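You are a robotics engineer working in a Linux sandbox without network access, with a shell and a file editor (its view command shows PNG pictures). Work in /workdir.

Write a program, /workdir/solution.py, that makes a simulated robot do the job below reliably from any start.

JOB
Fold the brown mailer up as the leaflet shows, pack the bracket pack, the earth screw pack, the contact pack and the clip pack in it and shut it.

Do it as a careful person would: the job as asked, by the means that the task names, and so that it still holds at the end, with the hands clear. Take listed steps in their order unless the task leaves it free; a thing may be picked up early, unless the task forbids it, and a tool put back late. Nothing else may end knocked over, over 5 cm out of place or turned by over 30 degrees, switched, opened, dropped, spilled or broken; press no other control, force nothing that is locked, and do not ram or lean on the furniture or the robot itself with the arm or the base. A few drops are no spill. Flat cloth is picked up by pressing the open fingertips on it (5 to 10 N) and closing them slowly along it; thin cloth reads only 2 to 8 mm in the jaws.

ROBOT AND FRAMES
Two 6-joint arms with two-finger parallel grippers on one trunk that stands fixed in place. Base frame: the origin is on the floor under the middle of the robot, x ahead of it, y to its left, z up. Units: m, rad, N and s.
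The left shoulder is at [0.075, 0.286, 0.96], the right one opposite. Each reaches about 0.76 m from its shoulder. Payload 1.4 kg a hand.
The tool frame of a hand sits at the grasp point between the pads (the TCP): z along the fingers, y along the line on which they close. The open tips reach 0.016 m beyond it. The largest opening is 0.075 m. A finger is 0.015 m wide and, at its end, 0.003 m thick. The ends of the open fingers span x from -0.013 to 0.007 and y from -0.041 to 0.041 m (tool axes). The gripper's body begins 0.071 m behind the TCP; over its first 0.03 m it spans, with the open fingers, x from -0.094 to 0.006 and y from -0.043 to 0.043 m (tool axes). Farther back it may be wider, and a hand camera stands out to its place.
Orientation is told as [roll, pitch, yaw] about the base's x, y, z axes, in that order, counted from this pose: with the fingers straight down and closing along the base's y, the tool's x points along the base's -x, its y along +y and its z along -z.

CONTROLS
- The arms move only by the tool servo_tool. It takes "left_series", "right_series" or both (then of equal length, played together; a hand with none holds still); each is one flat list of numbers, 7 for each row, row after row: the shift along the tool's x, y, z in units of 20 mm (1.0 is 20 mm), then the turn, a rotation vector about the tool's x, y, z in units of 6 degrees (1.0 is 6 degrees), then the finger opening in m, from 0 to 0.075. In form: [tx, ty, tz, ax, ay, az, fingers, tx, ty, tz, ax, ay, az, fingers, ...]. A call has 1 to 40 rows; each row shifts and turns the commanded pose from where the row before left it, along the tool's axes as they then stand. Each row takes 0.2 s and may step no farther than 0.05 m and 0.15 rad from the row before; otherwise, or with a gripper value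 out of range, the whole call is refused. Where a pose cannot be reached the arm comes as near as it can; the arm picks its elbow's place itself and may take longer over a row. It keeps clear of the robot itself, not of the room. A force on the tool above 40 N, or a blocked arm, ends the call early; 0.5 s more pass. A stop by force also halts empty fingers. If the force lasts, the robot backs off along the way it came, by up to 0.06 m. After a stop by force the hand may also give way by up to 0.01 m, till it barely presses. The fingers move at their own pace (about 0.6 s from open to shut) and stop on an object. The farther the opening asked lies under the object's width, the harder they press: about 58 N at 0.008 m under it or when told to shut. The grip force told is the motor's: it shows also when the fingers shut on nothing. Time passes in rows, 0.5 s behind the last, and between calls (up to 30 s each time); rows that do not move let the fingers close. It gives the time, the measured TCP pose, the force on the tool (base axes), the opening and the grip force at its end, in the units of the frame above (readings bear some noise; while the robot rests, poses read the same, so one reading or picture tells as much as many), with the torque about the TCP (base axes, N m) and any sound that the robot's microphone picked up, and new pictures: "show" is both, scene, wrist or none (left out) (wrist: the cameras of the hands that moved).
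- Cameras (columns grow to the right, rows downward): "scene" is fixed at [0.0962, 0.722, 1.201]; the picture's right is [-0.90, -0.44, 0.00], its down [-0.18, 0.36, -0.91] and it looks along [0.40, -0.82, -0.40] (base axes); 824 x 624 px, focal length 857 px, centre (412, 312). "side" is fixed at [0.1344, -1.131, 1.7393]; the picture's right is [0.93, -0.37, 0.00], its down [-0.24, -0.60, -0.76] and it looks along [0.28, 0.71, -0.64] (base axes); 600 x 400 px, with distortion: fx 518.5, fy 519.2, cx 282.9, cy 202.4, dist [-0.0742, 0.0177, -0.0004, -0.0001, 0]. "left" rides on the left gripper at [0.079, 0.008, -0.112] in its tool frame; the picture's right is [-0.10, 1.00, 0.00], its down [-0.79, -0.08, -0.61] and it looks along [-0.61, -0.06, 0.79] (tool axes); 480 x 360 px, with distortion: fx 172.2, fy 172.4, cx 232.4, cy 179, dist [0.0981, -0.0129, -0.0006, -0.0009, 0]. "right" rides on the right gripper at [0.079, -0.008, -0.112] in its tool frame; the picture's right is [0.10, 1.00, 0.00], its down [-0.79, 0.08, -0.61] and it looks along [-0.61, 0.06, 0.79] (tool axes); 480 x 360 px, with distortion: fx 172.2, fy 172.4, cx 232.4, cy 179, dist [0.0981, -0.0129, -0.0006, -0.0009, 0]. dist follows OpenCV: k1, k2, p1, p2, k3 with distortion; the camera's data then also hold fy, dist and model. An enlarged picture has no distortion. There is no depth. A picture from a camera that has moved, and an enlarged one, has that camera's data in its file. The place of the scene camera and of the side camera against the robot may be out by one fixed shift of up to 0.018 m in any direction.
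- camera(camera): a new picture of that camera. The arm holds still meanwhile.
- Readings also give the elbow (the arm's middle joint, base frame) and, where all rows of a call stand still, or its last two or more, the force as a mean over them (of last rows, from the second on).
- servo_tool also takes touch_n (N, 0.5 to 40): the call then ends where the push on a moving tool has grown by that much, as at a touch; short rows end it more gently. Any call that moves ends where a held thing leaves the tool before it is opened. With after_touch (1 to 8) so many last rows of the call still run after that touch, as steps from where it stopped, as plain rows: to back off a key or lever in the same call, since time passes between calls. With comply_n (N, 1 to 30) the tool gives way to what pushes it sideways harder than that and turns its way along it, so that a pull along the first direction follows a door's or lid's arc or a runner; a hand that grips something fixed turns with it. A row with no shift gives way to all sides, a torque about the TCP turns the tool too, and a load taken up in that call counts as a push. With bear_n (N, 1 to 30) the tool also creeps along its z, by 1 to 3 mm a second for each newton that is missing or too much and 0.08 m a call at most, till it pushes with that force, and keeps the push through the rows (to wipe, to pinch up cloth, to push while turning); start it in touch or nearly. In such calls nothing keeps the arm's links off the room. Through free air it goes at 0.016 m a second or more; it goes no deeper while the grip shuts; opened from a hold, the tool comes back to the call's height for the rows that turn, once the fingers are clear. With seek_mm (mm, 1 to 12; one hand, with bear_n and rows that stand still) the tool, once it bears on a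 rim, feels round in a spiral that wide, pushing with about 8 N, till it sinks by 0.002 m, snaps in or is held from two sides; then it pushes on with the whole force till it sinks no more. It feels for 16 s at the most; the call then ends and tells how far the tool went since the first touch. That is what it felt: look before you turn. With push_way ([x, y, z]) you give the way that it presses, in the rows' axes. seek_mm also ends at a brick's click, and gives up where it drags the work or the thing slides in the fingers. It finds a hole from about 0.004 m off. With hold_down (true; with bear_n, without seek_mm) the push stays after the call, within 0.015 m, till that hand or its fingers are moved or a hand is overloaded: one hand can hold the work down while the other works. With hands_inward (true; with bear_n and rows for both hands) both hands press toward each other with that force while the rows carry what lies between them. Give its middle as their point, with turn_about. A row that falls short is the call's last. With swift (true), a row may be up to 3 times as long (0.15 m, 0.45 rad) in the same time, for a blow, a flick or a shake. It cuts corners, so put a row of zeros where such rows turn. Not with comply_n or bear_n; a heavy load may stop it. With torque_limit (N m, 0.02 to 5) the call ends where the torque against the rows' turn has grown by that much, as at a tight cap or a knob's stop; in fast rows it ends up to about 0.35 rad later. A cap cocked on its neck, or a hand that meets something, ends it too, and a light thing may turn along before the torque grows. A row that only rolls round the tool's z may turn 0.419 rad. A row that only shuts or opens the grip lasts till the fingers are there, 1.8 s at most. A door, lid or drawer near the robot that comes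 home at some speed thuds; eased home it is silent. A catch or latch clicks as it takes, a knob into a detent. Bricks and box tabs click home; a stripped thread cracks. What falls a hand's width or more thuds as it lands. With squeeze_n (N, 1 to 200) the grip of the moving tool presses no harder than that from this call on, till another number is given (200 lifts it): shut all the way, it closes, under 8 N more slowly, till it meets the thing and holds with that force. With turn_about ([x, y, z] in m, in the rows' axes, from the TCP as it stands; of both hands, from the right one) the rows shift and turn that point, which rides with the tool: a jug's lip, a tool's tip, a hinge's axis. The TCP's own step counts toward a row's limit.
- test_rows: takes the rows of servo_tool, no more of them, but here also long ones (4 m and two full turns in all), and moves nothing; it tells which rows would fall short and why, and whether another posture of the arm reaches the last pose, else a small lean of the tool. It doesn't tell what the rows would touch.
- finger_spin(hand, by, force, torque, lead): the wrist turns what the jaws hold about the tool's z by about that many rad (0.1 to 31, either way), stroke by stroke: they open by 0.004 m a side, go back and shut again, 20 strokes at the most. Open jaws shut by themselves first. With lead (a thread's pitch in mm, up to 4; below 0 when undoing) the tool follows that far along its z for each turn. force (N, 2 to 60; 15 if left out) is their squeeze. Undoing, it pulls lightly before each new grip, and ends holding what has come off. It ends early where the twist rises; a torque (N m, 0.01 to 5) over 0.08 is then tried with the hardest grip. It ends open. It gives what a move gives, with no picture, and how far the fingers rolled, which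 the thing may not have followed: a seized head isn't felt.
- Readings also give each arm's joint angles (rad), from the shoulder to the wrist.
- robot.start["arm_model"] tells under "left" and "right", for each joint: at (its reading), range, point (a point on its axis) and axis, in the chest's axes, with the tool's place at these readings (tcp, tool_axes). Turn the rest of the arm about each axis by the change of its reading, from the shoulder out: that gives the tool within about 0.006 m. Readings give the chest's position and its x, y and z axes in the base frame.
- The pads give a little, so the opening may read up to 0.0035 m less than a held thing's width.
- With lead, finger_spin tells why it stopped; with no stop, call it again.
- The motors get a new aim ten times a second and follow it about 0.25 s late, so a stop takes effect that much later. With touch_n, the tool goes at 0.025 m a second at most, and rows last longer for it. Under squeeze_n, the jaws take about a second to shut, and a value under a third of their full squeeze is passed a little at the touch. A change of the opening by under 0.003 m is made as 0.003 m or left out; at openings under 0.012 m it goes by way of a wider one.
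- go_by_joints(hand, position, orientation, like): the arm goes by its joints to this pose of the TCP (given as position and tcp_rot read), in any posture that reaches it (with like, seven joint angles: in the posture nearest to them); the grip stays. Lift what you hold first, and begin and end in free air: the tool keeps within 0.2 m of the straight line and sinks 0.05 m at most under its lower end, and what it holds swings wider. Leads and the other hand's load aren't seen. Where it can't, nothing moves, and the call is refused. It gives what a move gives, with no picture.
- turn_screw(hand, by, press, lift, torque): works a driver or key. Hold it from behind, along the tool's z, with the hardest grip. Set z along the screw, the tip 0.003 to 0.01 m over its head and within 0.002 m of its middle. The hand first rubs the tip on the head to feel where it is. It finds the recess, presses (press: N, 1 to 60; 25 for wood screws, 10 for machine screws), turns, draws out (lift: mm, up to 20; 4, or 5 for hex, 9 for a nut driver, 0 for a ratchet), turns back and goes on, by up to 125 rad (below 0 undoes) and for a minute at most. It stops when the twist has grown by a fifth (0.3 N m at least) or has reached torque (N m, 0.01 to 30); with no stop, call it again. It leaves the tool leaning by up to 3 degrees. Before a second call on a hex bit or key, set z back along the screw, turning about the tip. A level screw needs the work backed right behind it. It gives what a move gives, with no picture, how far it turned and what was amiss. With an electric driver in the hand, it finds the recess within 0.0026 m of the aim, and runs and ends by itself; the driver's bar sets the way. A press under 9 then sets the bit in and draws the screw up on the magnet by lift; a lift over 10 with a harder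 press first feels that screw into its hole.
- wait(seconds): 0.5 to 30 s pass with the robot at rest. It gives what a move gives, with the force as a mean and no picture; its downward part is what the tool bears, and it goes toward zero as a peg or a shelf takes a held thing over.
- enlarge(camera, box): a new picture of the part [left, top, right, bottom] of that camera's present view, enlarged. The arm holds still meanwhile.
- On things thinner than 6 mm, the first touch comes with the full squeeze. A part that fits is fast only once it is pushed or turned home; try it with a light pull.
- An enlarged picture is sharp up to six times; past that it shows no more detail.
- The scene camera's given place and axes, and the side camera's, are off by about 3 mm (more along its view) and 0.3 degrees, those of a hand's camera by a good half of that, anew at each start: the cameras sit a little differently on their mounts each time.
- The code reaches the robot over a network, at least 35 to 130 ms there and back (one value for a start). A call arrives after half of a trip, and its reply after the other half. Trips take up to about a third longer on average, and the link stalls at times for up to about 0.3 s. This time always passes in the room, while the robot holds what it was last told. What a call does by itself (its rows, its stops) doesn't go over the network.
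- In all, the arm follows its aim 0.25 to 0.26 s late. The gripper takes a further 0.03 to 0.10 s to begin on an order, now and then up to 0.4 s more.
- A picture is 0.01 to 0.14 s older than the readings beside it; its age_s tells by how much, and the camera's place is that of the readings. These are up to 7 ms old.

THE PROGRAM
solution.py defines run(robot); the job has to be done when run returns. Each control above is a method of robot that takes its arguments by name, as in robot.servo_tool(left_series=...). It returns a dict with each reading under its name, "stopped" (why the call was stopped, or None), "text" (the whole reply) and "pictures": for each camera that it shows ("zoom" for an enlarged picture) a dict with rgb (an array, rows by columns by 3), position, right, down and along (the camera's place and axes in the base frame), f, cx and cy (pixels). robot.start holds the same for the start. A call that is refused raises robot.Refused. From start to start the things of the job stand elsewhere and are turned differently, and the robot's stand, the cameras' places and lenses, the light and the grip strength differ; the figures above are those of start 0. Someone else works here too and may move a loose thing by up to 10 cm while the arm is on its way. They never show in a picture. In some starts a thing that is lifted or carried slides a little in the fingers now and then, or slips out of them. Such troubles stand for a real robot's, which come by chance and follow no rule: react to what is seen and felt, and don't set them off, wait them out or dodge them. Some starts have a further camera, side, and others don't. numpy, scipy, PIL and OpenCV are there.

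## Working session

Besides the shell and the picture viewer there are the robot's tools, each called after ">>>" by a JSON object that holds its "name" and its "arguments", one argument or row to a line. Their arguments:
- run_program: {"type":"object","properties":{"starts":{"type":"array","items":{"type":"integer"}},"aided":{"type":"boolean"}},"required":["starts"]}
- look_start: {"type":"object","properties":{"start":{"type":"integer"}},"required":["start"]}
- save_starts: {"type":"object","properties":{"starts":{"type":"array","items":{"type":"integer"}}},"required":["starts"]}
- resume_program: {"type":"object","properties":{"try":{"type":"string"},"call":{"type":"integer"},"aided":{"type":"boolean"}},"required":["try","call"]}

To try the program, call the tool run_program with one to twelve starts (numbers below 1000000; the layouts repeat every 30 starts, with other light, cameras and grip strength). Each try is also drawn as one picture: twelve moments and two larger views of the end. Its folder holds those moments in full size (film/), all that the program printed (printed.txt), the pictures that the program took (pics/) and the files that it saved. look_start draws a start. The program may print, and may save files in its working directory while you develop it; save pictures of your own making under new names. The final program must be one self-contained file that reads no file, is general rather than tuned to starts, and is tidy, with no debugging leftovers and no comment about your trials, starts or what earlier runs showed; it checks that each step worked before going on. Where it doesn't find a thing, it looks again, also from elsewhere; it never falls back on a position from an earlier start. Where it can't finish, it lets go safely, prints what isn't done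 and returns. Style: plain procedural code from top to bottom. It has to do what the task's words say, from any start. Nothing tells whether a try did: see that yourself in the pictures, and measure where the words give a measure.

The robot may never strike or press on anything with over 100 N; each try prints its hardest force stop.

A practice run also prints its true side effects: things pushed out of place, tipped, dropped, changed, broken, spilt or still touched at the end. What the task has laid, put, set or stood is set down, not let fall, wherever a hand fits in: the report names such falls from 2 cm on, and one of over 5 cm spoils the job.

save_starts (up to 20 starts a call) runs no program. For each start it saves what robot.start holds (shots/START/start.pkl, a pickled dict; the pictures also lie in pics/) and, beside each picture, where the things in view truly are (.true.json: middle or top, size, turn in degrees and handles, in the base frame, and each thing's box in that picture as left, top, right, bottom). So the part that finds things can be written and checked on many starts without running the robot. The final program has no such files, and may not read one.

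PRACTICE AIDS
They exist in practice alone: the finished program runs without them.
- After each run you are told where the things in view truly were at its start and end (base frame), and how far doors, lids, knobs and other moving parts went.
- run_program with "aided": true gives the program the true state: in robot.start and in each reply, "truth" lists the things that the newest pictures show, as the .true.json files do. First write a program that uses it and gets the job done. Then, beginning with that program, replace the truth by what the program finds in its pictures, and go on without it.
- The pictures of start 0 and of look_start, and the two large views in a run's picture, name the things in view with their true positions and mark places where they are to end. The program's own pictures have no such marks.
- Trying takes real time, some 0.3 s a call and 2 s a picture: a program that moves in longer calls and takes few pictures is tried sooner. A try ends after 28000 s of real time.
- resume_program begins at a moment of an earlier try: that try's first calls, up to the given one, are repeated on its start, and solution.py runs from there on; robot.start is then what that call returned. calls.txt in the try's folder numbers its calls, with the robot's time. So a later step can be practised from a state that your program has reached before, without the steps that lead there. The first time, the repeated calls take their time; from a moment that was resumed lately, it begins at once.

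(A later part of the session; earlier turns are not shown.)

View /tmp/l.png

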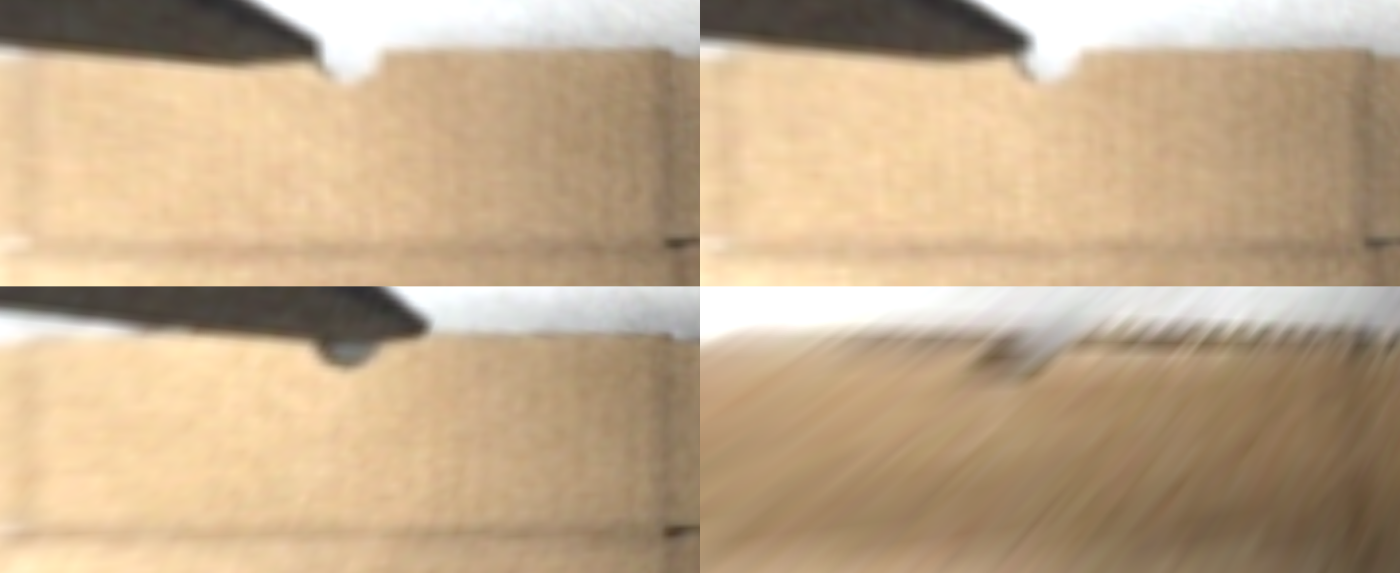

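```bash
cd /workdir && wc -l src/*.py solution.py && cat src/e_fold.py
```

```text
   231 src/a_model.py
   347 src/b_see.py
   246 src/c_move.py
   333 src/d_pack.py
   578 src/e_fold.py
   177 src/f_lid.py
    39 src/g_run.py
  1885 solution.py
  3836 total


# ---------------------------------------------------------------- folding

# Places of the mailer (x, y, yaw). For work behind its right side it is turned away from the leaflet.
SQUARE, TURNED_LEFT, TURNED_RIGHT, SHUTTING = (0.415, 0.0, 0), (0.418, 0.0, 5), (0.4, 0.02, -16), (0.425, -0.03, 2)
BESIDE = (-70, 190, 170), (-20, -30, -20)


def flat_place():
    """Where the flat blank lies wholly on the table, with its lid turned away from the leaflet."""
    return np.interp(G['front'], (0.15, 0.3), (0.362, 0.39)), -0.02, 22


def drag_stroke(h, contact, goal, z, force=0):
    """Waypoints that keep the shut fingertips on one spot of the blank while it goes to the goal."""
    start, places = X[BOX], []
    for share in np.linspace(0, 1, 5):
        X[BOX] = start + share * (goal - start)
        places.append(to_world((*contact, z)))
    X[BOX] = start
    R, ways = fixed(h, (0, 0, 0), (-6, 0, -15))[1], np.gradient(places, axis=0)
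    return [(p - R @ tip(h, 0, 0), R, 0.0, force * np.r_[0.4 * way[:2] / (np.linalg.norm(way) + 0.001), -1, 0]) for p, way in zip(places, ways)]


def drag_contacts(goal):
    """Two spots of the blank, far apart, that the two hands can follow to the goal; None if there are none."""
    spots = [(x, g * y) for x, y in ((-95, 20), (-95, 80), (-30, 140), (30, 140), (0, 200), (95, 80), (150, 60), (210, 60), (270, 50)) for g in (1, -1)]
    points, options = obstacles(mailer=False), {h: [] for h in HANDS}
    for h in HANDS:
        for contact in spots:
            stroke = drag_stroke(h, contact, goal, 3)[::2]
            path = np.array([waypoint[0] for waypoint in stroke])
            if path[:, 0].min() > G['front'] + 0.03:
                options[h].append((ease(h, stroke, points), contact, path[:, 1]))
    pairs = [(min(a[0], b[0], 0.6) + np.linalg.norm(np.subtract(a[1], b[1])) / 1000, a[1], b[1]) for a in options['left'] for b in options['right']
             if min(a[0], b[0]) > 0 and (a[2] - b[2]).min() > 0.17 and np.linalg.norm(np.subtract(a[1], b[1])) > 240]
    return dict(zip(HANDS, max(pairs)[1:])) if pairs else None


def overlook():
    disturb(15, 8)
    for h in HANDS:
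        park(OTHER[h])
        reach(h, *swing(h, fixed(h, (0.3, 0.1, 0.97))))
        if look(h, spread=0.15, turn=72):
            return
    raise Stuck('the blank is not seen')


def drag_blank(x, y, yaw):
    """Slides the flat blank to this place, stroke by stroke, with both hands' fingertips pressed on it."""
    for attempt in range(10):
        overlook()
        turn = wrapped(yaw - np.degrees(X[2]))
        if np.hypot(x - X[0], 0.6 * (y - X[1])) < 0.012 + 0.002 * attempt and abs(turn) < 6:
            return
        # A blank that has far to turn is turned about its middle, well clear of the wall and the leaflet.
        middle = to_world((70, 0, 0))[:2]
        if abs(turn) < 70:
            target = (x, y) + rz(yaw)[:2, 0] * 0.07
            target += np.clip(0.3 * (target - middle), -0.008, 0.008)
            turn += np.clip(0.25 * turn, -3, 3)
        else:
            target = np.array([min(x + 0.05, G['front'] + 0.2), 0.06])
            turn = np.clip(turn, -65, 65) * (np.linalg.norm(target - middle) < 0.07)
        for share in (1, 0.7, 0.45, 0.25):
            yaw_next = np.degrees(X[2]) + share * turn
            goal = np.r_[middle + share * (target - middle) - rz(yaw_next)[:2, 0] * 0.07, np.radians(yaw_next)]
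            contacts = drag_contacts(goal)
            if contacts:
                break
        else:
            break
        print(share, contacts)  # dev
        for h in HANDS:
            reach(h, *swing(h, drag_stroke(h, contacts[h], goal, 120)[0]))
        was = X[BOX]
        disturb(3, 1)
        if not look('left') or np.linalg.norm(X[:2] - was[:2]) > 0.02:
            continue
        for z, step in ((12, 0.03), (1, 0.004)):
            go_both({h: drag_stroke(h, contacts[h], goal, z)[:1] for h in HANDS}, step=step)
        strokes = {h: drag_stroke(h, contacts[h], goal, 3, 8) for h in HANDS}
        go_both({h: [(*stroke[0][:3], np.array([0, 0, -8, 0]))] + stroke for h, stroke in strokes.items()}, step=0.012)
        note('dragged', 'left'); note('dragged', 'right')
        X[BOX] = was + 0.9 * (goal - was)
        for h in HANDS:
            ARM[h]['q'] = motor(h)
        go_both({h: [(aim(h)[0] + (0, 0, z), aim(h)[1], 0.0, NO_PUSH) for z in (0, 0.02, 0.14)] for h in HANDS})
    raise Stuck('the blank could not be slid into place')


def pinch_fold(h, start, crease, outward, turn, outer, most, goal, length=63.0):
    """One fingertip holds the card down inside a crease while the other finger, beyond the flap's edge, folds it over.

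    The flap stands at start degrees; crease is a point on its crease and outward the way it pointed when flat. The hand
    rolls by most degrees and closes until the flap sticks or gets to goal degrees. Gives the angle that it got to."""
    gap = min(45, 70 - length * cos(start) - 1.5 * sin(start))
    first = np.interp(start, (0, 10, 40), (-3, -1, 3))
    axis = np.cross(box_axes() @ (outward[0], SIDE[h] * outward[1], 0), (0, 0, 1))

    def rolled(deg, z, w, force=0, asked=None):
        anchor = np.subtract(crease, np.multiply(outward, gap + 1.5))
        p, R, _, push = spot(h, (*anchor, z), expr(axis * np.radians(deg)) @ lean(h, *turn), w, -outer, (0, 0, -force))
        return p, R, w if asked is None else asked, push * (1, 1, 1, 0.7 if deg < -2 else 1)

    def width(fold, deg):
        radius = length if fold - deg < 90 else gap * sin(deg) / sin(fold - deg)
        return (gap * cos(deg) + radius * cos(fold - deg) + 1.5 - 0.1 * gap) / 1000

    height = length * sin(start)
    reach(h, rolled(first, height + 60, OPEN), rolled(first, height + 22, OPEN))
    look(h)
    reach(h, rolled(first, height + 11, OPEN), step=0.01, tolerance=0.002)
    note('above', h, -outer)
    go(h, rolled(first, 3, OPEN), step=0.008 if height > 10 else 0.003)
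    flat = start < 8
    if not (go(h, rolled(first, 3, OPEN, 16))
            and go(h, rolled(first, 3, 0.072, 20, 0.045 if flat else 0.06), still=5, squeeze_n=16 if flat else 11)):
        note('refused', h, -outer)
        go(h, (*aim(h), OPEN, NO_PUSH), still=3, squeeze_n=200)
        reach(h, rolled(first, 90, OPEN))
        return None
    note('squeeze', h, -outer)
    deg, least = first, max(0.006, width(goal, most))
    for _ in range(14):
        w, was = opening(h), deg
        if w < least + 0.002 or (start < 15 and w < 0.05):
            break
        deg = min(most, deg + 9)
        ran = go(h, rolled(deg, 3, w - 0.002, 22, max(least, w - 0.008)), turn=0.05, step=0.006)
        note('%.0f' % deg, h, -outer)
        if not ran or (was == most and opening(h) > w - 0.0025):
            break
    w = opening(h)
    call('wait', seconds=3)
    folds = np.arange(deg, 175)
    got = folds[np.argmin([abs(width(fold, deg) - w) for fold in folds])] if w < 0.05 else deg + 10
    if start < 15 and w < 0.05:
        got = 25
    go(h, rolled(deg, 3, w, 12), *[rolled(deg, 3, v, 10) for v in np.arange(w + 0.005, OPEN, 0.005)], rolled(deg, 3, OPEN, 10),
< truncated lines 206-268 >
...ave_wall(h, on_wall)
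    raise Stuck('the mailer could not be taken by its wall')


def leave_wall(h, on_wall):
    if opening(h) > 0.0005 or tip_place(h)[2] < 60:
        go(h, on_wall(h))
        go(h, on_wall(h, 18, 0.03), still=2, squeeze_n=200)
    go(h, on_wall(h, 110, 0.03), squeeze_n=200)


def tip_up(h, path, step):
    """Tips the mailer up by its front wall, and tells whether the grip held. One that has slid is set down again."""
    go(h, *path[1:], step=step)
    note('tilt', h)
    if opening(h) > 0.0035:
        go(h, *path[::-1], step=step)
        return False
    return opening(h) > 0.0005


def raised(waypoint, mm=2):
    return waypoint[0] + (0, 0, mm / 1000), *waypoint[1:]


def carry(h, on_wall, x, y, yaw):
    """Slides the mailer, held by a wall, to this place."""
    start, goal = X[BOX], np.array([x, y, np.radians(yaw)])
    if np.linalg.norm((goal - start) / (0.008, 0.015, 0.05)) > 1:
        path = []
        for share in np.linspace(0, 1, 7):
            X[BOX] = start + share * (goal - start)
            path.append(raised(on_wall(h)))
        go(h, *path, on_wall(h), step=0.015)


def tipped(waypoint, deg):
    """The waypoint carried along when the blank is tipped up on the ends of its right flaps."""
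    p, R, w, push = waypoint
    foot, Q = to_world((56, -233, 0)), expr(box_axes() @ (0.883, 0.469, 0) * np.radians(deg))
    return foot + Q @ (p - foot), Q @ R, w, push


def fork_back_wall(h, tilt=32, gap=0.024):
    """The other hand tips the blank up, this one gets the tuck flap's edge between its fingers and swings the lid over."""
    o = OTHER[h]

    def fork(deg, w=gap, out=0):
        y = np.interp(deg, (30, 60), (52, 62)) + out
        roll = np.interp(deg, (5, 25, 60, 90), (-90, -80, -80, -90))
        x, z = arc(61.5, 1, deg, 195, 0)
        psi = np.interp(deg, (30, 60, 90, 120, 145), (3, -12, -38, -50, -52))
        R = box_axes() @ ry(-np.interp(deg, (0, 100, 154), (0, 100, 126))) @ rz(SIDE[h] * psi) @ rx(SIDE[h] * roll) @ DOWN
        return spot(h, (x, y, z), R, w)

    held = raised(on_wall_middle(o))
    go(h, spot(h, (230, 230, 260), (-45, -20, 0), OPEN))
    if not tip_up(o, [tipped(held, deg) for deg in np.linspace(0, tilt, 5)], 0.02):
        leave_wall(o, on_wall_middle)
        return
    reach(h, tipped(fork(0, OPEN, 118), tilt), tipped(fork(0, OPEN, 68), tilt))
    note('beside', h)
    reach(h, tipped(fork(0, OPEN), tilt), step=0.015, tolerance=0.006)
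    note('in', h)
    go(h, tipped(fork(1), tilt), still=2)
    note('fork', h)
    shares = np.linspace(0.1, 1, 10)
    go_both({o: [tipped(held, tilt * (1 - s)) for s in shares], h: [tipped(fork(1 + 27 * s), tilt * (1 - s)) for s in shares]})
    note('level', h)
    leave_wall(o, on_wall_middle)
    note('free', h)
    turn = (-25, -20, -90)
    go(o, spot(o, (-12, -25, 100), turn), spot(o, (8, -25, 40), turn))
    go(o, spot(o, (8, -25, 14), turn), step=0.008)
    press(o, (8, -25), turn, force=16, above=14)
    note('hold', o)
    for degs in ((40, 55), (70, 82, 92)):
        go(h, *[fork(deg) for deg in degs], step=0.025)
        note(degs[-1], h)
    go(h, *[fork(deg) for deg in (80, 65, 50)], step=0.025)
    let_go(o, 0.1)
    press_strip(o)
    for degs in ((70, 90), (105, 120), (132, 142)):
        go(h, *[fork(deg) for deg in degs], step=0.025)
        note(degs[-1], h)
    go(h, *[fork(deg) for deg in range(130, 75, -12)], fork(75, OPEN), step=0.025)
    note('back', h)
    let_go(h, 0.1)
    go(h, spot(h, (40, 230, 220), (-50, -10, -10), OPEN))


def press_strip(h):
    go(h, spot(h, (-30, 203, 130), (0, -15, 0), 0.048))
    press(h, (-30, 203), (0, -15, 0), 0.048, above=100)
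    note('hold', h)


def flatten_back_wall(h, goal=157):
    """The shut fingers reach behind the back wall and press it far past upright, so that it springs back to upright."""
    start = angle('back wall')

    def at(deg, out=5.0, y=65.0, force=0.0):
        x, z = arc(61.5, 1, deg, np.interp(deg, (70, 130), (78, 58)), out)
        turn = [np.interp(deg, (75, 130), ends) for ends in ((30, 22), (-42, -18), (-25, 5))]
        return spot(h, (x, y, z), pitched(h, *turn), 0.0, 0, force * np.array([-sin(deg), 0, cos(deg)]))

    reach(h, spot(h, (110, 210, 170), (-42, 15, -25)), at(start, 35, 150), at(start, 25))
    note('behind', h)
    go(h, *[at(deg, force=np.interp(deg, (80, 130), (1, 3.5))) for deg in np.arange(start, goal - 15, 10)], step=0.012)
    note('push', h)
    follow(h, [at(goal - 8, force=4), at(goal, force=5), at(goal, force=5)], limit=5)
    call('wait', seconds=5)
    go(h, *[at(deg, 8) for deg in np.arange(goal - 8, 86, -10)], at(85, 25), at(85, 35, 150), step=0.015, unload=True)
    go(h, spot(h, (110, 210, 170), (-42, 15, -25)))
    note('done', h)


def fold_back_wall(h='left'):
    o, goal = OTHER[h], 160
    for _ in range(3):
        park(h)
        take_wall(o, on_wall_middle)
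        carry(o, on_wall_middle, *flat_place())
        peek(h, (60, 170, 150), (-15, -10, -40))
        fork_back_wall(h)
        expect('back wall', 73, 8)
        expect('lid', 6, 4)
        peek(h, *BESIDE)
        if angle('back wall') > 45:
            break
        let_go(o, 0.1)
    mark('forked')
    for _ in range(3):
        if not 45 < angle('back wall') < 85:
            break
        flatten_back_wall(h, goal)
        expect('back wall', 88, 5)
        expect('lid', 5, 4)
        for side in HANDS:
            expect(side + ' back ear', -18, 3)
            expect(side + ' front ear', -4, 2)
        peek(h, *BESIDE)
        goal += 3
    let_go(o, 0.1)
    if angle('back wall') < 78:
        raise Stuck('the back wall does not stay up')


def raise_back_wall(h, goal=94):
    """The shut fingers reach behind the lid's wing and push the back wall upright."""
    start, lid = angle('back wall'), angle('lid')

    def at(deg, out, y=122.0):
        x, z = arc(61.5, 1, deg + 0.55 * lid, 138, out)
        return spot(h, (x, y, z), box_axes() @ rz(20 * SIDE[h]) @ rx(-58 * SIDE[h]) @ DOWN)

    reach(h, spot(h, (60, 230, 170), (-40, -10, 0)), at(start, 45, 190))
    go(h, at(start, 45), *[at(deg, 14) for deg in np.linspace(start, goal, 5)], step=0.02)
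    note('push', h)
    go(h, at(78, 14), at(78, 35), at(78, 35, 190), spot(h, (60, 230, 170), (-40, -10, 0)), step=0.02)
    note('done', h)


def sweep_ear(h, end, goal):
    """The shut fingers push an ear round its crease to goal degrees, while the other hand holds the mailer."""
    s = 1 if end == 'back' else -1
    wall, start = angle(end + ' wall'), angle(f'{h} {end} ear')

    def at(deg, out=6.0, up=0.0, force=0.0):
        fold = wall - (np.interp(deg, (0, 60, 150), (0, 0, 10)) if s > 0 else 0) * force / 0.8
        inward, side = np.array([-s * sin(fold), 0, cos(fold)]), np.array([0, 1.0, 0])
        x, z = arc(61.5 * s, s, fold, 24 if s > 0 else 32, 0)
        normal = sin(deg) * side - cos(deg) * inward
        point = (x, 100, z + up) + 40 * (cos(deg) * side + sin(deg) * inward) + out * normal
        if s > 0:
            R = pitched(h, np.interp(deg, (0, 50, 100, 150), (-12, -28, -40, -45)), np.interp(deg, (90, 150), (-48, -26)),
                        np.interp(deg, (20, 80, 150), (35, 50, 40)))
        else:
            R = pitched(h, np.interp(deg, (60, 150), (-20, -8)), -15, 0)
        return spot(h, point, R, 0.0, 0, -force * normal)

    def behind(*shift):
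        p, *rest = at(start, 24, 6)
        return p + box_axes() @ shift * 0.001, *rest

    x, y, z = (24, 45 * SIDE[h], 14) if s > 0 and start < 45 else (0, 0, 70)
    reach(h, behind(x, y, z + 80), behind(x, y, z), tolerance=0.004)
    look(h, spread=0)
    reach(h, behind(0, 0, 0), step=0.012)
    note('behind', h)
    degs = np.r_[np.arange(start, goal - 25, 12), goal - 20]
    for part in np.array_split(degs, 3):
        go(h, *[at(deg, force=0.8) for deg in part], step=0.012)
        note('%.0f' % part[-1], h)
    follow(h, [at(goal - 8, force=0.8), at(goal, force=0.8), at(goal, force=0.8)], limit=2)
    call('wait', seconds=3)
    go(h, *[at(deg, 10) for deg in np.arange(goal - 15, 70, -15)], at(75, 25), at(75, 25, 40), step=0.015, unload=True)
    note('done', h)
    let_go(h, 0.03, 0.03)


def fold_ear(h, end):
    name = f'{h} {end} ear'
    for more in (0, 6, 12):
        sweep_ear(h, end, (155 if end == 'back' else 135) + more)
        expect(name, 82, 10)
        expect('back wall', min(angle('back wall'), 75 if end == 'back' else 90), 5)
        peek(h)
        if angle(name) > 68:
            return
    raise Stuck(f'the {name} does not stay in')


def set_back_wall_upright(h):
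    for goal in (94, 98, 103):
        if angle('back wall') < 85:
            raise_back_wall(h, goal)
            expect('back wall', 88, 4)
            peek(h)


def rolled_about(h, waypoint, y, deg):
    """The waypoint carried along when hand h's side of the mailer is raised by deg about the line at y."""
    p, R, w, push = waypoint
    foot, Q = to_world((0, SIDE[h] * y, 0)), expr(box_axes()[:, 0] * np.radians(SIDE[h] * deg))
    return foot + Q @ (p - foot), Q @ R, w, push


def roll_side(h, first, x=-12):
    """The other hand tips the mailer; this one gets under the side strip, stands it up and rolls it over the ears."""
    o = OTHER[h]

    def finger(y, z, roll, w=0.0, push=(0, 0, 0)):
        return spot(h, (x, y, z), pitched(h, np.interp(roll, (-50, -20), (-18, -30)), roll, 0), w, -1, push)

    def outer(deg):
        force = 1.2 * np.array([0, -sin(deg), cos(deg)])
        off = np.interp(deg, (20, 45), (12, 4))
        radius = np.interp(deg, (45, 80), (108, 100))
        return finger(103.2 + radius * cos(deg) + off * sin(deg), 1.5 + radius * sin(deg) - off * cos(deg), -50, np.interp(deg, (60, 90), (0, 0.06)), force)

    def inner(deg):
        radius = np.interp(deg, (90, 130, 180, 181, 225, 260), (34, 35, 42, 35.5, 41, 46))
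        y, z = (103.2 if deg <= 180 else 96.5) + radius * cos(deg) + 3 * sin(deg), 64.6 + radius * sin(deg) - 3 * cos(deg)
        low = np.interp(deg, (90, 135, 180, 225, 260), (55, 50, 42, 24, 16))
        wide = np.interp(deg, (90, 135, 225, 260), (142, 116, 116, 112)) - y
        force = np.interp(deg, (90, 110, 240), (1.2, 3.2, 2.5)) * np.array([0, -sin(deg), cos(deg)])
        drag = np.interp(deg, (120, 150, 220, 250), (0, 1, 1, 0)) * 1.5 * np.array([0, cos(deg), sin(deg)])
        return finger(y, z, -np.degrees(np.arctan2(z - low, wide)), min(OPEN, np.hypot(z - low, wide) / 1000 - 0.003), force + drag)

    held = on_front_wall(o)
    pivot, tilt = (-236, 8) if first else (-105, 12)
    if not tip_up(o, [held, rolled_about(h, raised(held), pivot, tilt)], 0.015):
        return False
    reach(h, finger(290, 120, -50), finger(275, 25, -50))
    go(h, finger(208, 18, -50), step=0.015)
    note('under', h)
    go_both({h: [outer(20), outer(28)], o: [held, on_front_wall(o, down=12)]}, step=0.012)
    note('level', h)
    for degs in ((40, 52, 64), (76, 88)):
        go(h, *[outer(deg) for deg in degs], step=0.015)
        note(degs[-1], h, -1)
        if degs[0] == 40:
            go(o, on_front_wall(o, down=12, deg=87))
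    for degs in ((100, 112, 124), (136, 148, 160), (170, 180), (192, 204, 215), (226, 237), (248,)):
        go(h, *[inner(deg) for deg in degs], step=0.008, squeeze_n=20)
        note(degs[-1], h, -1)
    return True


def press_side_wall(h, force=18):
    """Presses on the top of a side wall, leaning away from the lid's path."""
    def at(z, down=0):
        return spot(h, (-5, 103, z), pitched(h, -18, -42, 0), 0.009, 0, (0, -0.1 * down, -down))

    reach(h, at(130), at(78), tolerance=0.002)
    go(h, at(63), step=0.004)
    go(h, at(63, force))
    note('pressed', h)


def latch_side(h, x=-12):
    """Pinches the rolled wall upright, strokes it down and presses on it. Tells whether both tabs clicked into the base."""
    def astride(y, z, roll, w, down=0):
        return spot(h, (x, y, z), pitched(h, -30, roll, 0), w, 0, (0, 0, -down))

    G['clicks'] = 0
    go(h, astride(93, 16, 0, 0.028), astride(95, 22, 5, 0.024), step=0.006)
    for _ in range(2):
        go(h, astride(96, 24, 5, 0.018), squeeze_n=60)
        go(h, astride(99.8, 24, 0, 0), still=3)
        note('pinch', h)
        rolled = opening(h) > 0.007
        if not rolled:
            break
        for name, deg in (('outer wall', 90), ('wall top', 85), ('inner wall', 95), ('front ear', 90), ('back ear', 90)):
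            expect(f'{h} {name}', deg, 1)
        go(h, astride(99.8, 24, 0, 0), still=3, squeeze_n=7)
        go(h, astride(99.8, 20, 0, 0, 8), astride(99.8, 15, 0, 0, 12), step=0.002)
        note('stroke', h)
        go(h, astride(99.8, 14, 0, 0.013, 4), astride(99.8, 11, 0, 0.013, 2), step=0.002, squeeze_n=60)
        note('ease', h)
        if G['clicks'] >= 2:
            break
        go(h, astride(96, 14, 0, 0.02))
    go(h, astride(99.8, 18, 0, 0.03), still=2, squeeze_n=200)
    go(h, astride(99.8, 110, 0, 0.03))
    note('open', h)
    if not rolled:
        return False
    for force in (18, 24, 28):
        press_side_wall(h, force)
        let_go(h, 0.02, 0.03)
        note('off', h)
        if G['clicks'] >= 2:
            return True
    return False


def hold_for(h, on_wall, place):
    """The other hand brings the mailer to this place and holds it there, and this one looks at it."""
    park(h)
    take_wall(OTHER[h], on_wall)
    carry(OTHER[h], on_wall, *place)
    peek(h, *(BESIDE if on_wall is on_side_wall else ()))


def fold_side(h, first):
    """Folds a side while the other hand has the front wall. For a further try, that hand takes the wall anew."""
    o = OTHER[h]
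    for _ in range(4):
        if roll_side(h, first) and latch_side(h):
            go(o, on_front_wall(o))
            expect('back wall', 89, 2)
            expect('front wall', 88, 2)
            peek(h)
            leave_wall(o, on_front_wall)
            return
        leave_wall(o, on_front_wall)
        for name, sigma in (('outer wall', 25), ('wall top', 3), ('inner wall', 3), ('front ear', 3), ('back ear', 3)):
            expect(f'{h} {name}', angle(f'{h} {name}'), sigma)
        peek(h)
        hold_for(h, on_front_wall, SQUARE)
    raise Stuck(f'the {h} side wall did not click home')


def fold_right_ears():
    hold_for('right', on_front_wall, TURNED_RIGHT)
    fold_ear('right', 'back')
    carry('left', on_front_wall, *TURNED_LEFT)
    peek('right')
    fold_ear('right', 'front')
    leave_wall('left', on_front_wall)


def fold_left_ears():
    hold_for('left', on_front_wall, (0.398, 0.0, 12))
    set_back_wall_upright('left')
    fold_ear('left', 'back')
    set_back_wall_upright('left')
    carry('right', on_front_wall, 0.418, 0.0, -5)
    peek('left')
    fold_ear('left', 'front')


def fold_left_side():
    carry('right', on_front_wall, *SQUARE)
    peek('left')
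    fold_side('left', first=True)


def fold_right_side():
    hold_for('right', on_front_wall, SQUARE)
    fold_side('right', first=False)
```

```bash
cd /workdir && cat /tmp/mock.py; echo ------; cat /tmp/m18.py; echo ------; cat /tmp/pf.py; echo -----; cat /tmp/lg.sh; echo ----; cat dev/mk.py; echo ----; cat dev/final.py
```

```text
# kinematic mock: checks joint margins / reach / room along the planned waypoints
exec(open('/workdir/dev/lib.py').read())
class Rb: Refused=KeyError
rb=Rb(); rb.start=pickle.load(open('/workdir/shots/20/start.pkl','rb'))
ST={}; TAG=['']
def mock_send(commands,**k):
    for h in commands:
        a=ARM[h]; a['cmd']=commands[h][-1][:2]; p,R=fk(h,a['q'])
        G['last'].update({h+'_position':list(p),h+'_tcp_rot':list(Rotation.from_matrix(R@DOWN).as_euler('xyz')),h+'_joint angles':list(np.insert(a['q'],2,0)),h+'_gripper_width':max(a['w'],G.get('minw',.003))})
    G['rows']=G.get('rows',0)+max(map(len,commands.values()))+3
    return True
send=mock_send
def command(h):
    a=ARM[h]; q=a['q']; lo,hi=a['range'].T; m=np.minimum(q-lo,hi-q)-(0,0,.3,0,0,0); s=ST.setdefault((TAG[0],h[0]),{})
    P=np.vstack([p for k,p in pieces(h,q,a['w']) if k>1]); P=np.vstack([P]+[(p[:len(p)//2]+p[len(p)//2:])/2 for k,p in pieces(h,q,a['w']) if k in(2,3)]); x,y,z=P.T; wall=G['front']+.55
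    def low(k,v,e=''):
        if v<s.get(k,(9,))[0]: s[k]=(v,e)
    low('J',m.min(),m.argmin()+1); low('short',-G.get('short',0)); G['short']=0
    low('slab',np.hypot(np.maximum(x-.16,0),np.maximum(abs(z-.85)-.03,0)).min()); low('wall',(wall-x).min())
    low('leaf',np.max([wall-.18+.25*(z-TABLE)-x,y+.12,z-1.03],0).min()); o=abs(y)>.3
    if o.any(): low('side',z[o].min()-TABLE-.024)
    return (*fk(h,q),a['w'])
def call(n,**k): return G['last']
def note(*a): pass
def mark(*a): pass
def look(h,**k): return True
def settle_command(h): ARM[h]['sure']=True
def learn(h): pass
def reset(front,box,folds={}):
    G.clear(); ST.clear(); begin(rb); PLAY[:]=0; G['front']=front; X[:3]=box[0],box[1],np.radians(box[2]); TAG[0]='-'
    for n,a in folds.items(): X[CREASE[n]]=np.radians(a)
    go_both({h:[parked(h)] for h in HANDS}); ST.clear()
def report(pre=''):
    for (t,h),s in ST.items():
        bad=[('J%d %.2f'%(s['J'][1],s['J'][0]),s['J'][0]<.2),('short %.0f'%(-1e3*s['short'][0]),s['short'][0]<-.001)]+[('%s %.0f'%(k,1e3*s[k][0]),s[k][0]<.03) for k in ('slab','wall','leaf','side') if k in s]
        if any(b for _,b in bad): print(pre,t,h,', '.join(w for w,b in bad if b))
    ST.clear()
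def do(tag,f,*a,**k): TAG[0]=tag; return f(*a,**k)
------
exec(open('/tmp/mock.py').read()); exec(open('/tmp/arms.py').read())
GAP={}; _cmd=command
def send(commands,**k):
    r=mock_send(commands,**k); return r
import inspect
def command(h):
    d=gap(ARM['left']['q'],ARM['right']['q']); st=[f.function for f in inspect.stack(0)][2:7]
    k=(TAG[0],next((f for f in st if f not in('plan','go','reach','go_both','<dictcomp>','follow')),'?'),h[0])
    if d[0]<GAP.get(k,(999,))[0]: GAP[k]=d
    return _cmd(h)
F={'front wall':89,'back wall':90,'lid':-12,'tuck flap':50}
for h in HANDS: F.update({h+' outer wall':90,h+' wall top':85,h+' inner wall':95,h+' front ear':90,h+' back ear':90})
def spot_pack(n):
    if 'FAKE' in G: PLACE[n]=G['FAKE'].copy(); PLACE[n][2]=in_mailer(n,0,0)[2]+wrapped(PLACE[n][2]-in_mailer(n,0,0)[2],180)
    return 1
def is_packed(n): return True
def holds_pack(n,g): return True
def show(lim=90):
    print({k:(round(v[0]),v[1]) for k,v in GAP.items() if v[0]<lim}); GAP.clear()
if __name__=='__main__':
    reset(.2,(.42,0,5),F)
    PLACE.update({'bracket pack':np.array([.42,.38,0]),'earth screw pack':np.array([.38,.46,0]),'contact pack':np.array([.4,-.36,30]),'clip pack':np.array([.36,-.45,0])})
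    G['minw']=.009
    do('pack',pack_all); do('wings',fold_wings); do('shut',shut_mailer); report(); show()
    reset(.2,(.41,0,15),{'front wall':80}); G['minw']=.003
    do('back',fold_back_wall); do('re',fold_right_ears); do('le',fold_left_ears); report(); show()
    do('rs',roll_side,'left',True); G['minw']=.008; do('rs',latch_side,'left'); G['minw']=.003; leave_wall('right',on_front_wall)
    do('rs2',hold_for,'right',on_front_wall,SQUARE); do('rs2',roll_side,'right',False);  G['minw']=.008; do('rs2',latch_side,'right'); leave_wall('left',on_front_wall); do('tuck',fold_tuck); report(); show()
------
import glob,re,sys
for f in sorted(glob.glob('/workdir/runs/*/log.txt')):
    if f.split('/')[3][:3]<sys.argv[1]: continue
    t=open(f).read()
    if 'MARK prepare' not in t: continue
    t=t[t.index('MARK prepare'):]; t=t[:t.index('MARK fold_front_wall')] if 'MARK fold_front_wall' in t else t
    for blk in t.split('MARK front')[:-1]:
        L=blk.split('\n'); ab=[i for i,l in enumerate(L) if l.startswith('above')]
        if not ab: continue
        i=ab[0]; fw=lambda l: int((re.search(r'fwa=(-?\d+)',l) or [0,0])[1])
        if fw(L[i])>3: continue
        err=re.search(r'err (\[.*?\])',L[i-1]); g=lambda l: re.sub(r' +',' ',re.search(r'\[.*?\] e \[.*?\] w[\d.]+',l)[0])
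        print(f.split('/')[3][:12].ljust(12),L[i].split('|')[1][:18].ljust(18),'err',re.sub(' +',' ',err[1]).ljust(14),re.search(r'\[.*?\]',L[i])[0].ljust(20),g(L[i+1]).ljust(40),L[i+1].split('|')[1][:4],[fw(l) for l in L[i+2:] if re.match(r'\d',l)][:7],'->',fw([l for l in L if l.startswith('done')][0]) if any(l.startswith('done') for l in L) else None)
-----
#!/bin/bash
# lg.sh RUN_START from to
sed -n "/MARK $2/,/MARK $3/p" /workdir/runs/${1/_/_start}/log.txt | sed -E 's/ [lr](iwa|owa|wto|fea|bea)=[0-9\/]+//g; s/ +/ /g; s/ fwa=(88|89|90)//; s/ bwa=(88|89|90)//; s/; the commanded.*//' | cut -c1-170
----
# mk.py FIRST:LAST [run mark]   or   mk.py EXP [run mark]
import sys,pickle,base64,glob
s=''.join(open(f).read() for f in sorted(glob.glob('/workdir/src/[a-y]_*.py'))+['/workdir/dev/dbg.py'])
if ':' in sys.argv[1]: s+='\ndef run(robot): run_steps(robot,%r,%r)\n'%tuple(sys.argv[1].split(':'))
else: s+=open('/workdir/dev/'+sys.argv[1]+'.py').read()
if len(sys.argv)>2:
    d=(glob.glob('/workdir/runs/%03d_*'%int(sys.argv[2])) if sys.argv[2].isdigit() else glob.glob('/workdir/runs/'+sys.argv[2]))[0]
    m=pickle.load(open(d+'/marks.pkl','rb'))[sys.argv[3]]
    s+='\nSTATE=%r\n'%base64.b64encode(pickle.dumps(m)); print(d,m[0])
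open('/workdir/solution.py','w').write(s)
----
# builds the tidy solution.py
import glob,re,ast,sys
s=''.join(open(f).read() for f in sorted(glob.glob('/workdir/src/[a-y]_*.py')))
s='\n'.join(l for l in s.split('\n') if not re.match(r'\s*(note|mark)\(',l) and not l.endswith('# dev'))
ast.parse(s); assert 'note(' not in s and 'mark(' not in s
open(sys.argv[1] if len(sys.argv)>1 else '/workdir/solution.py','w').write(s)
print(len(s.split('\n')),'lines')
```

```bash
cd /workdir && sed -n 120,205p src/e_fold.py; cat src/g_run.py
```

```text
            and go(h, rolled(first, 3, 0.072, 20, 0.045 if flat else 0.06), still=5, squeeze_n=16 if flat else 11)):
        note('refused', h, -outer)
        go(h, (*aim(h), OPEN, NO_PUSH), still=3, squeeze_n=200)
        reach(h, rolled(first, 90, OPEN))
        return None
    note('squeeze', h, -outer)
    deg, least = first, max(0.006, width(goal, most))
    for _ in range(14):
        w, was = opening(h), deg
        if w < least + 0.002 or (start < 15 and w < 0.05):
            break
        deg = min(most, deg + 9)
        ran = go(h, rolled(deg, 3, w - 0.002, 22, max(least, w - 0.008)), turn=0.05, step=0.006)
        note('%.0f' % deg, h, -outer)
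        if not ran or (was == most and opening(h) > w - 0.0025):
            break
    w = opening(h)
    call('wait', seconds=3)
    folds = np.arange(deg, 175)
    got = folds[np.argmin([abs(width(fold, deg) - w) for fold in folds])] if w < 0.05 else deg + 10
    if start < 15 and w < 0.05:
        got = 25
    go(h, rolled(deg, 3, w, 12), *[rolled(deg, 3, v, 10) for v in np.arange(w + 0.005, OPEN, 0.005)], rolled(deg, 3, OPEN, 10),
       squeeze_n=200)
    note('open', h, -outer)
    go(h, rolled(6, 3, OPEN, 10), rolled(6, 3, OPEN), rolled(6, 30, OPEN))
    reach(h, rolled(6, 90, OPEN))
    note('done', h, -outer)
    return got


def fold_front_wall(h='left'):
    # Near the robot the pinch is made farther to the right, which keeps the wrist off the robot's body.
    goal, y, roll = 143, *(np.interp(X[0], (0.38, 0.42), ends) for ends in ((0, 65), (-17, -22)))
    for _ in range(12):
        start = angle('front wall')
        if start > 77:
            return
        got = pinch_fold(h, start, (-61.5, y), (-1, 0), (roll, 0, -90), -1, 40 if start > 40 else 44, goal)
        if got is None:
            got, y = 0, max(-50, y - 25)
        goal += 4 * (start > 60)
        expect('front wall', max(start, 0.57 * (got - 9)), 12)
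        for name in ('left front ear', 'right front ear'):
            expect(name, 0, 1 + 2 * (got > 125))
        peek(h, (-50, 110, 130), (-10, 0, -80))
        mark('front')
    raise Stuck('the front wall does not stay up')


def arc(hinge, sign, deg, radius, out):
    """The x and z of a point out mm behind a flap that stands at deg on a crease across x."""
    return hinge + sign * (radius * cos(deg) + out * sin(deg)), 1.5 + radius * sin(deg) - out * cos(deg)


def on_front_wall(h, z=18, w=0.0, down=0, deg=None, y=45, roll=-25):
    """The waypoint that has the standing front wall between the fingers."""
    deg = deg or angle('front wall')
    x, z = arc(-61.5, -1, deg, z, 0)
    return spot(h, (x, y, z), pitched(h, deg - 90, roll, -90), w, 0, (0, 0, -down))


def on_wall_middle(h, z=18, w=0.0):
    return on_front_wall(h, z, w, y=0, roll=-5)


def on_side_wall(h, z=18, w=0.0, down=0):
    return spot(h, (-13 - 0.25 * z, 100.2, z + 19), pitched(h, -43, 0, 0), w, 0, (0, 0, -down))


def take_wall(h, on_wall):
    """Takes a standing wall between the fingers, after a look from above it."""
    for _ in range(5):
        reach(h, *swing(h, on_wall(h, 140, 0.04)), on_wall(h, 115, 0.04))
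        was = X[:2].copy()
        disturb(3, 1)
        if not look(h):
            peek(h)
        elif np.linalg.norm(X[:2] - was) < 0.02:
            reach(h, on_wall(h, 72, 0.04))
            reach(h, on_wall(h, 18, 0.04), step=0.015, tolerance=0.002)
            go(h, on_wall(h), still=5, squeeze_n=50 if on_wall is on_side_wall else 35)
            note('grip', h)
            if 0.0005 < opening(h) < 0.014:
                return
            leave_wall(h, on_wall)


# ---------------------------------------------------------------- the job

def prepare():
    clear_work_area()
    x = max(0.372, G['front'] + 0.16)
    drag_blank(x, np.interp(x, (0.38, 0.41), (0, 0.02)), np.interp(x, (0.41, 0.47), (14, 22)))
    clear_work_area()


def give_up():
    """Lowers a pack that is still held till it touches, opens the hands and lifts them clear."""
    for h in HANDS:
        ARM[h].update(q=motor(h), load=np.zeros(6))
        if ARM[h]['w'] == 0 and opening(h) > 0.03:
            go(h, (np.r_[aim(h)[0][:2], TABLE + 0.025], aim(h)[1], 0.0, NO_PUSH), step=0.005, touch_n=8)
        go(h, (*aim(h), min(OPEN, opening(h) + 0.02), NO_PUSH), still=3)
        let_go(h, 0.08, 0.04)
        park(h)


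STEPS = [('finding the mailer and the packs', survey), ('making room', prepare), ('folding the front wall', fold_front_wall),
         ('folding the back wall', fold_back_wall), ('folding the right ears', fold_right_ears),
         ('folding the left ears', fold_left_ears), ('folding the left side', fold_left_side), ('folding the right side', fold_right_side),
         ('creasing the tuck flap', fold_tuck), ('packing', pack_all), ('folding the wings', fold_wings), ('shutting the lid', shut_mailer)]


def run(robot):
    begin(robot)
    for i, (_, step) in enumerate(STEPS):
        try:
            step()
            mark(step.__name__)
        except (Stuck, robot.Refused) as trouble:
            give_up()
            print(f'Stopped: {trouble}. Not done:', ', '.join(what for what, _ in STEPS[i:]))
            return
    print('The mailer is folded, packed and shut.')
```

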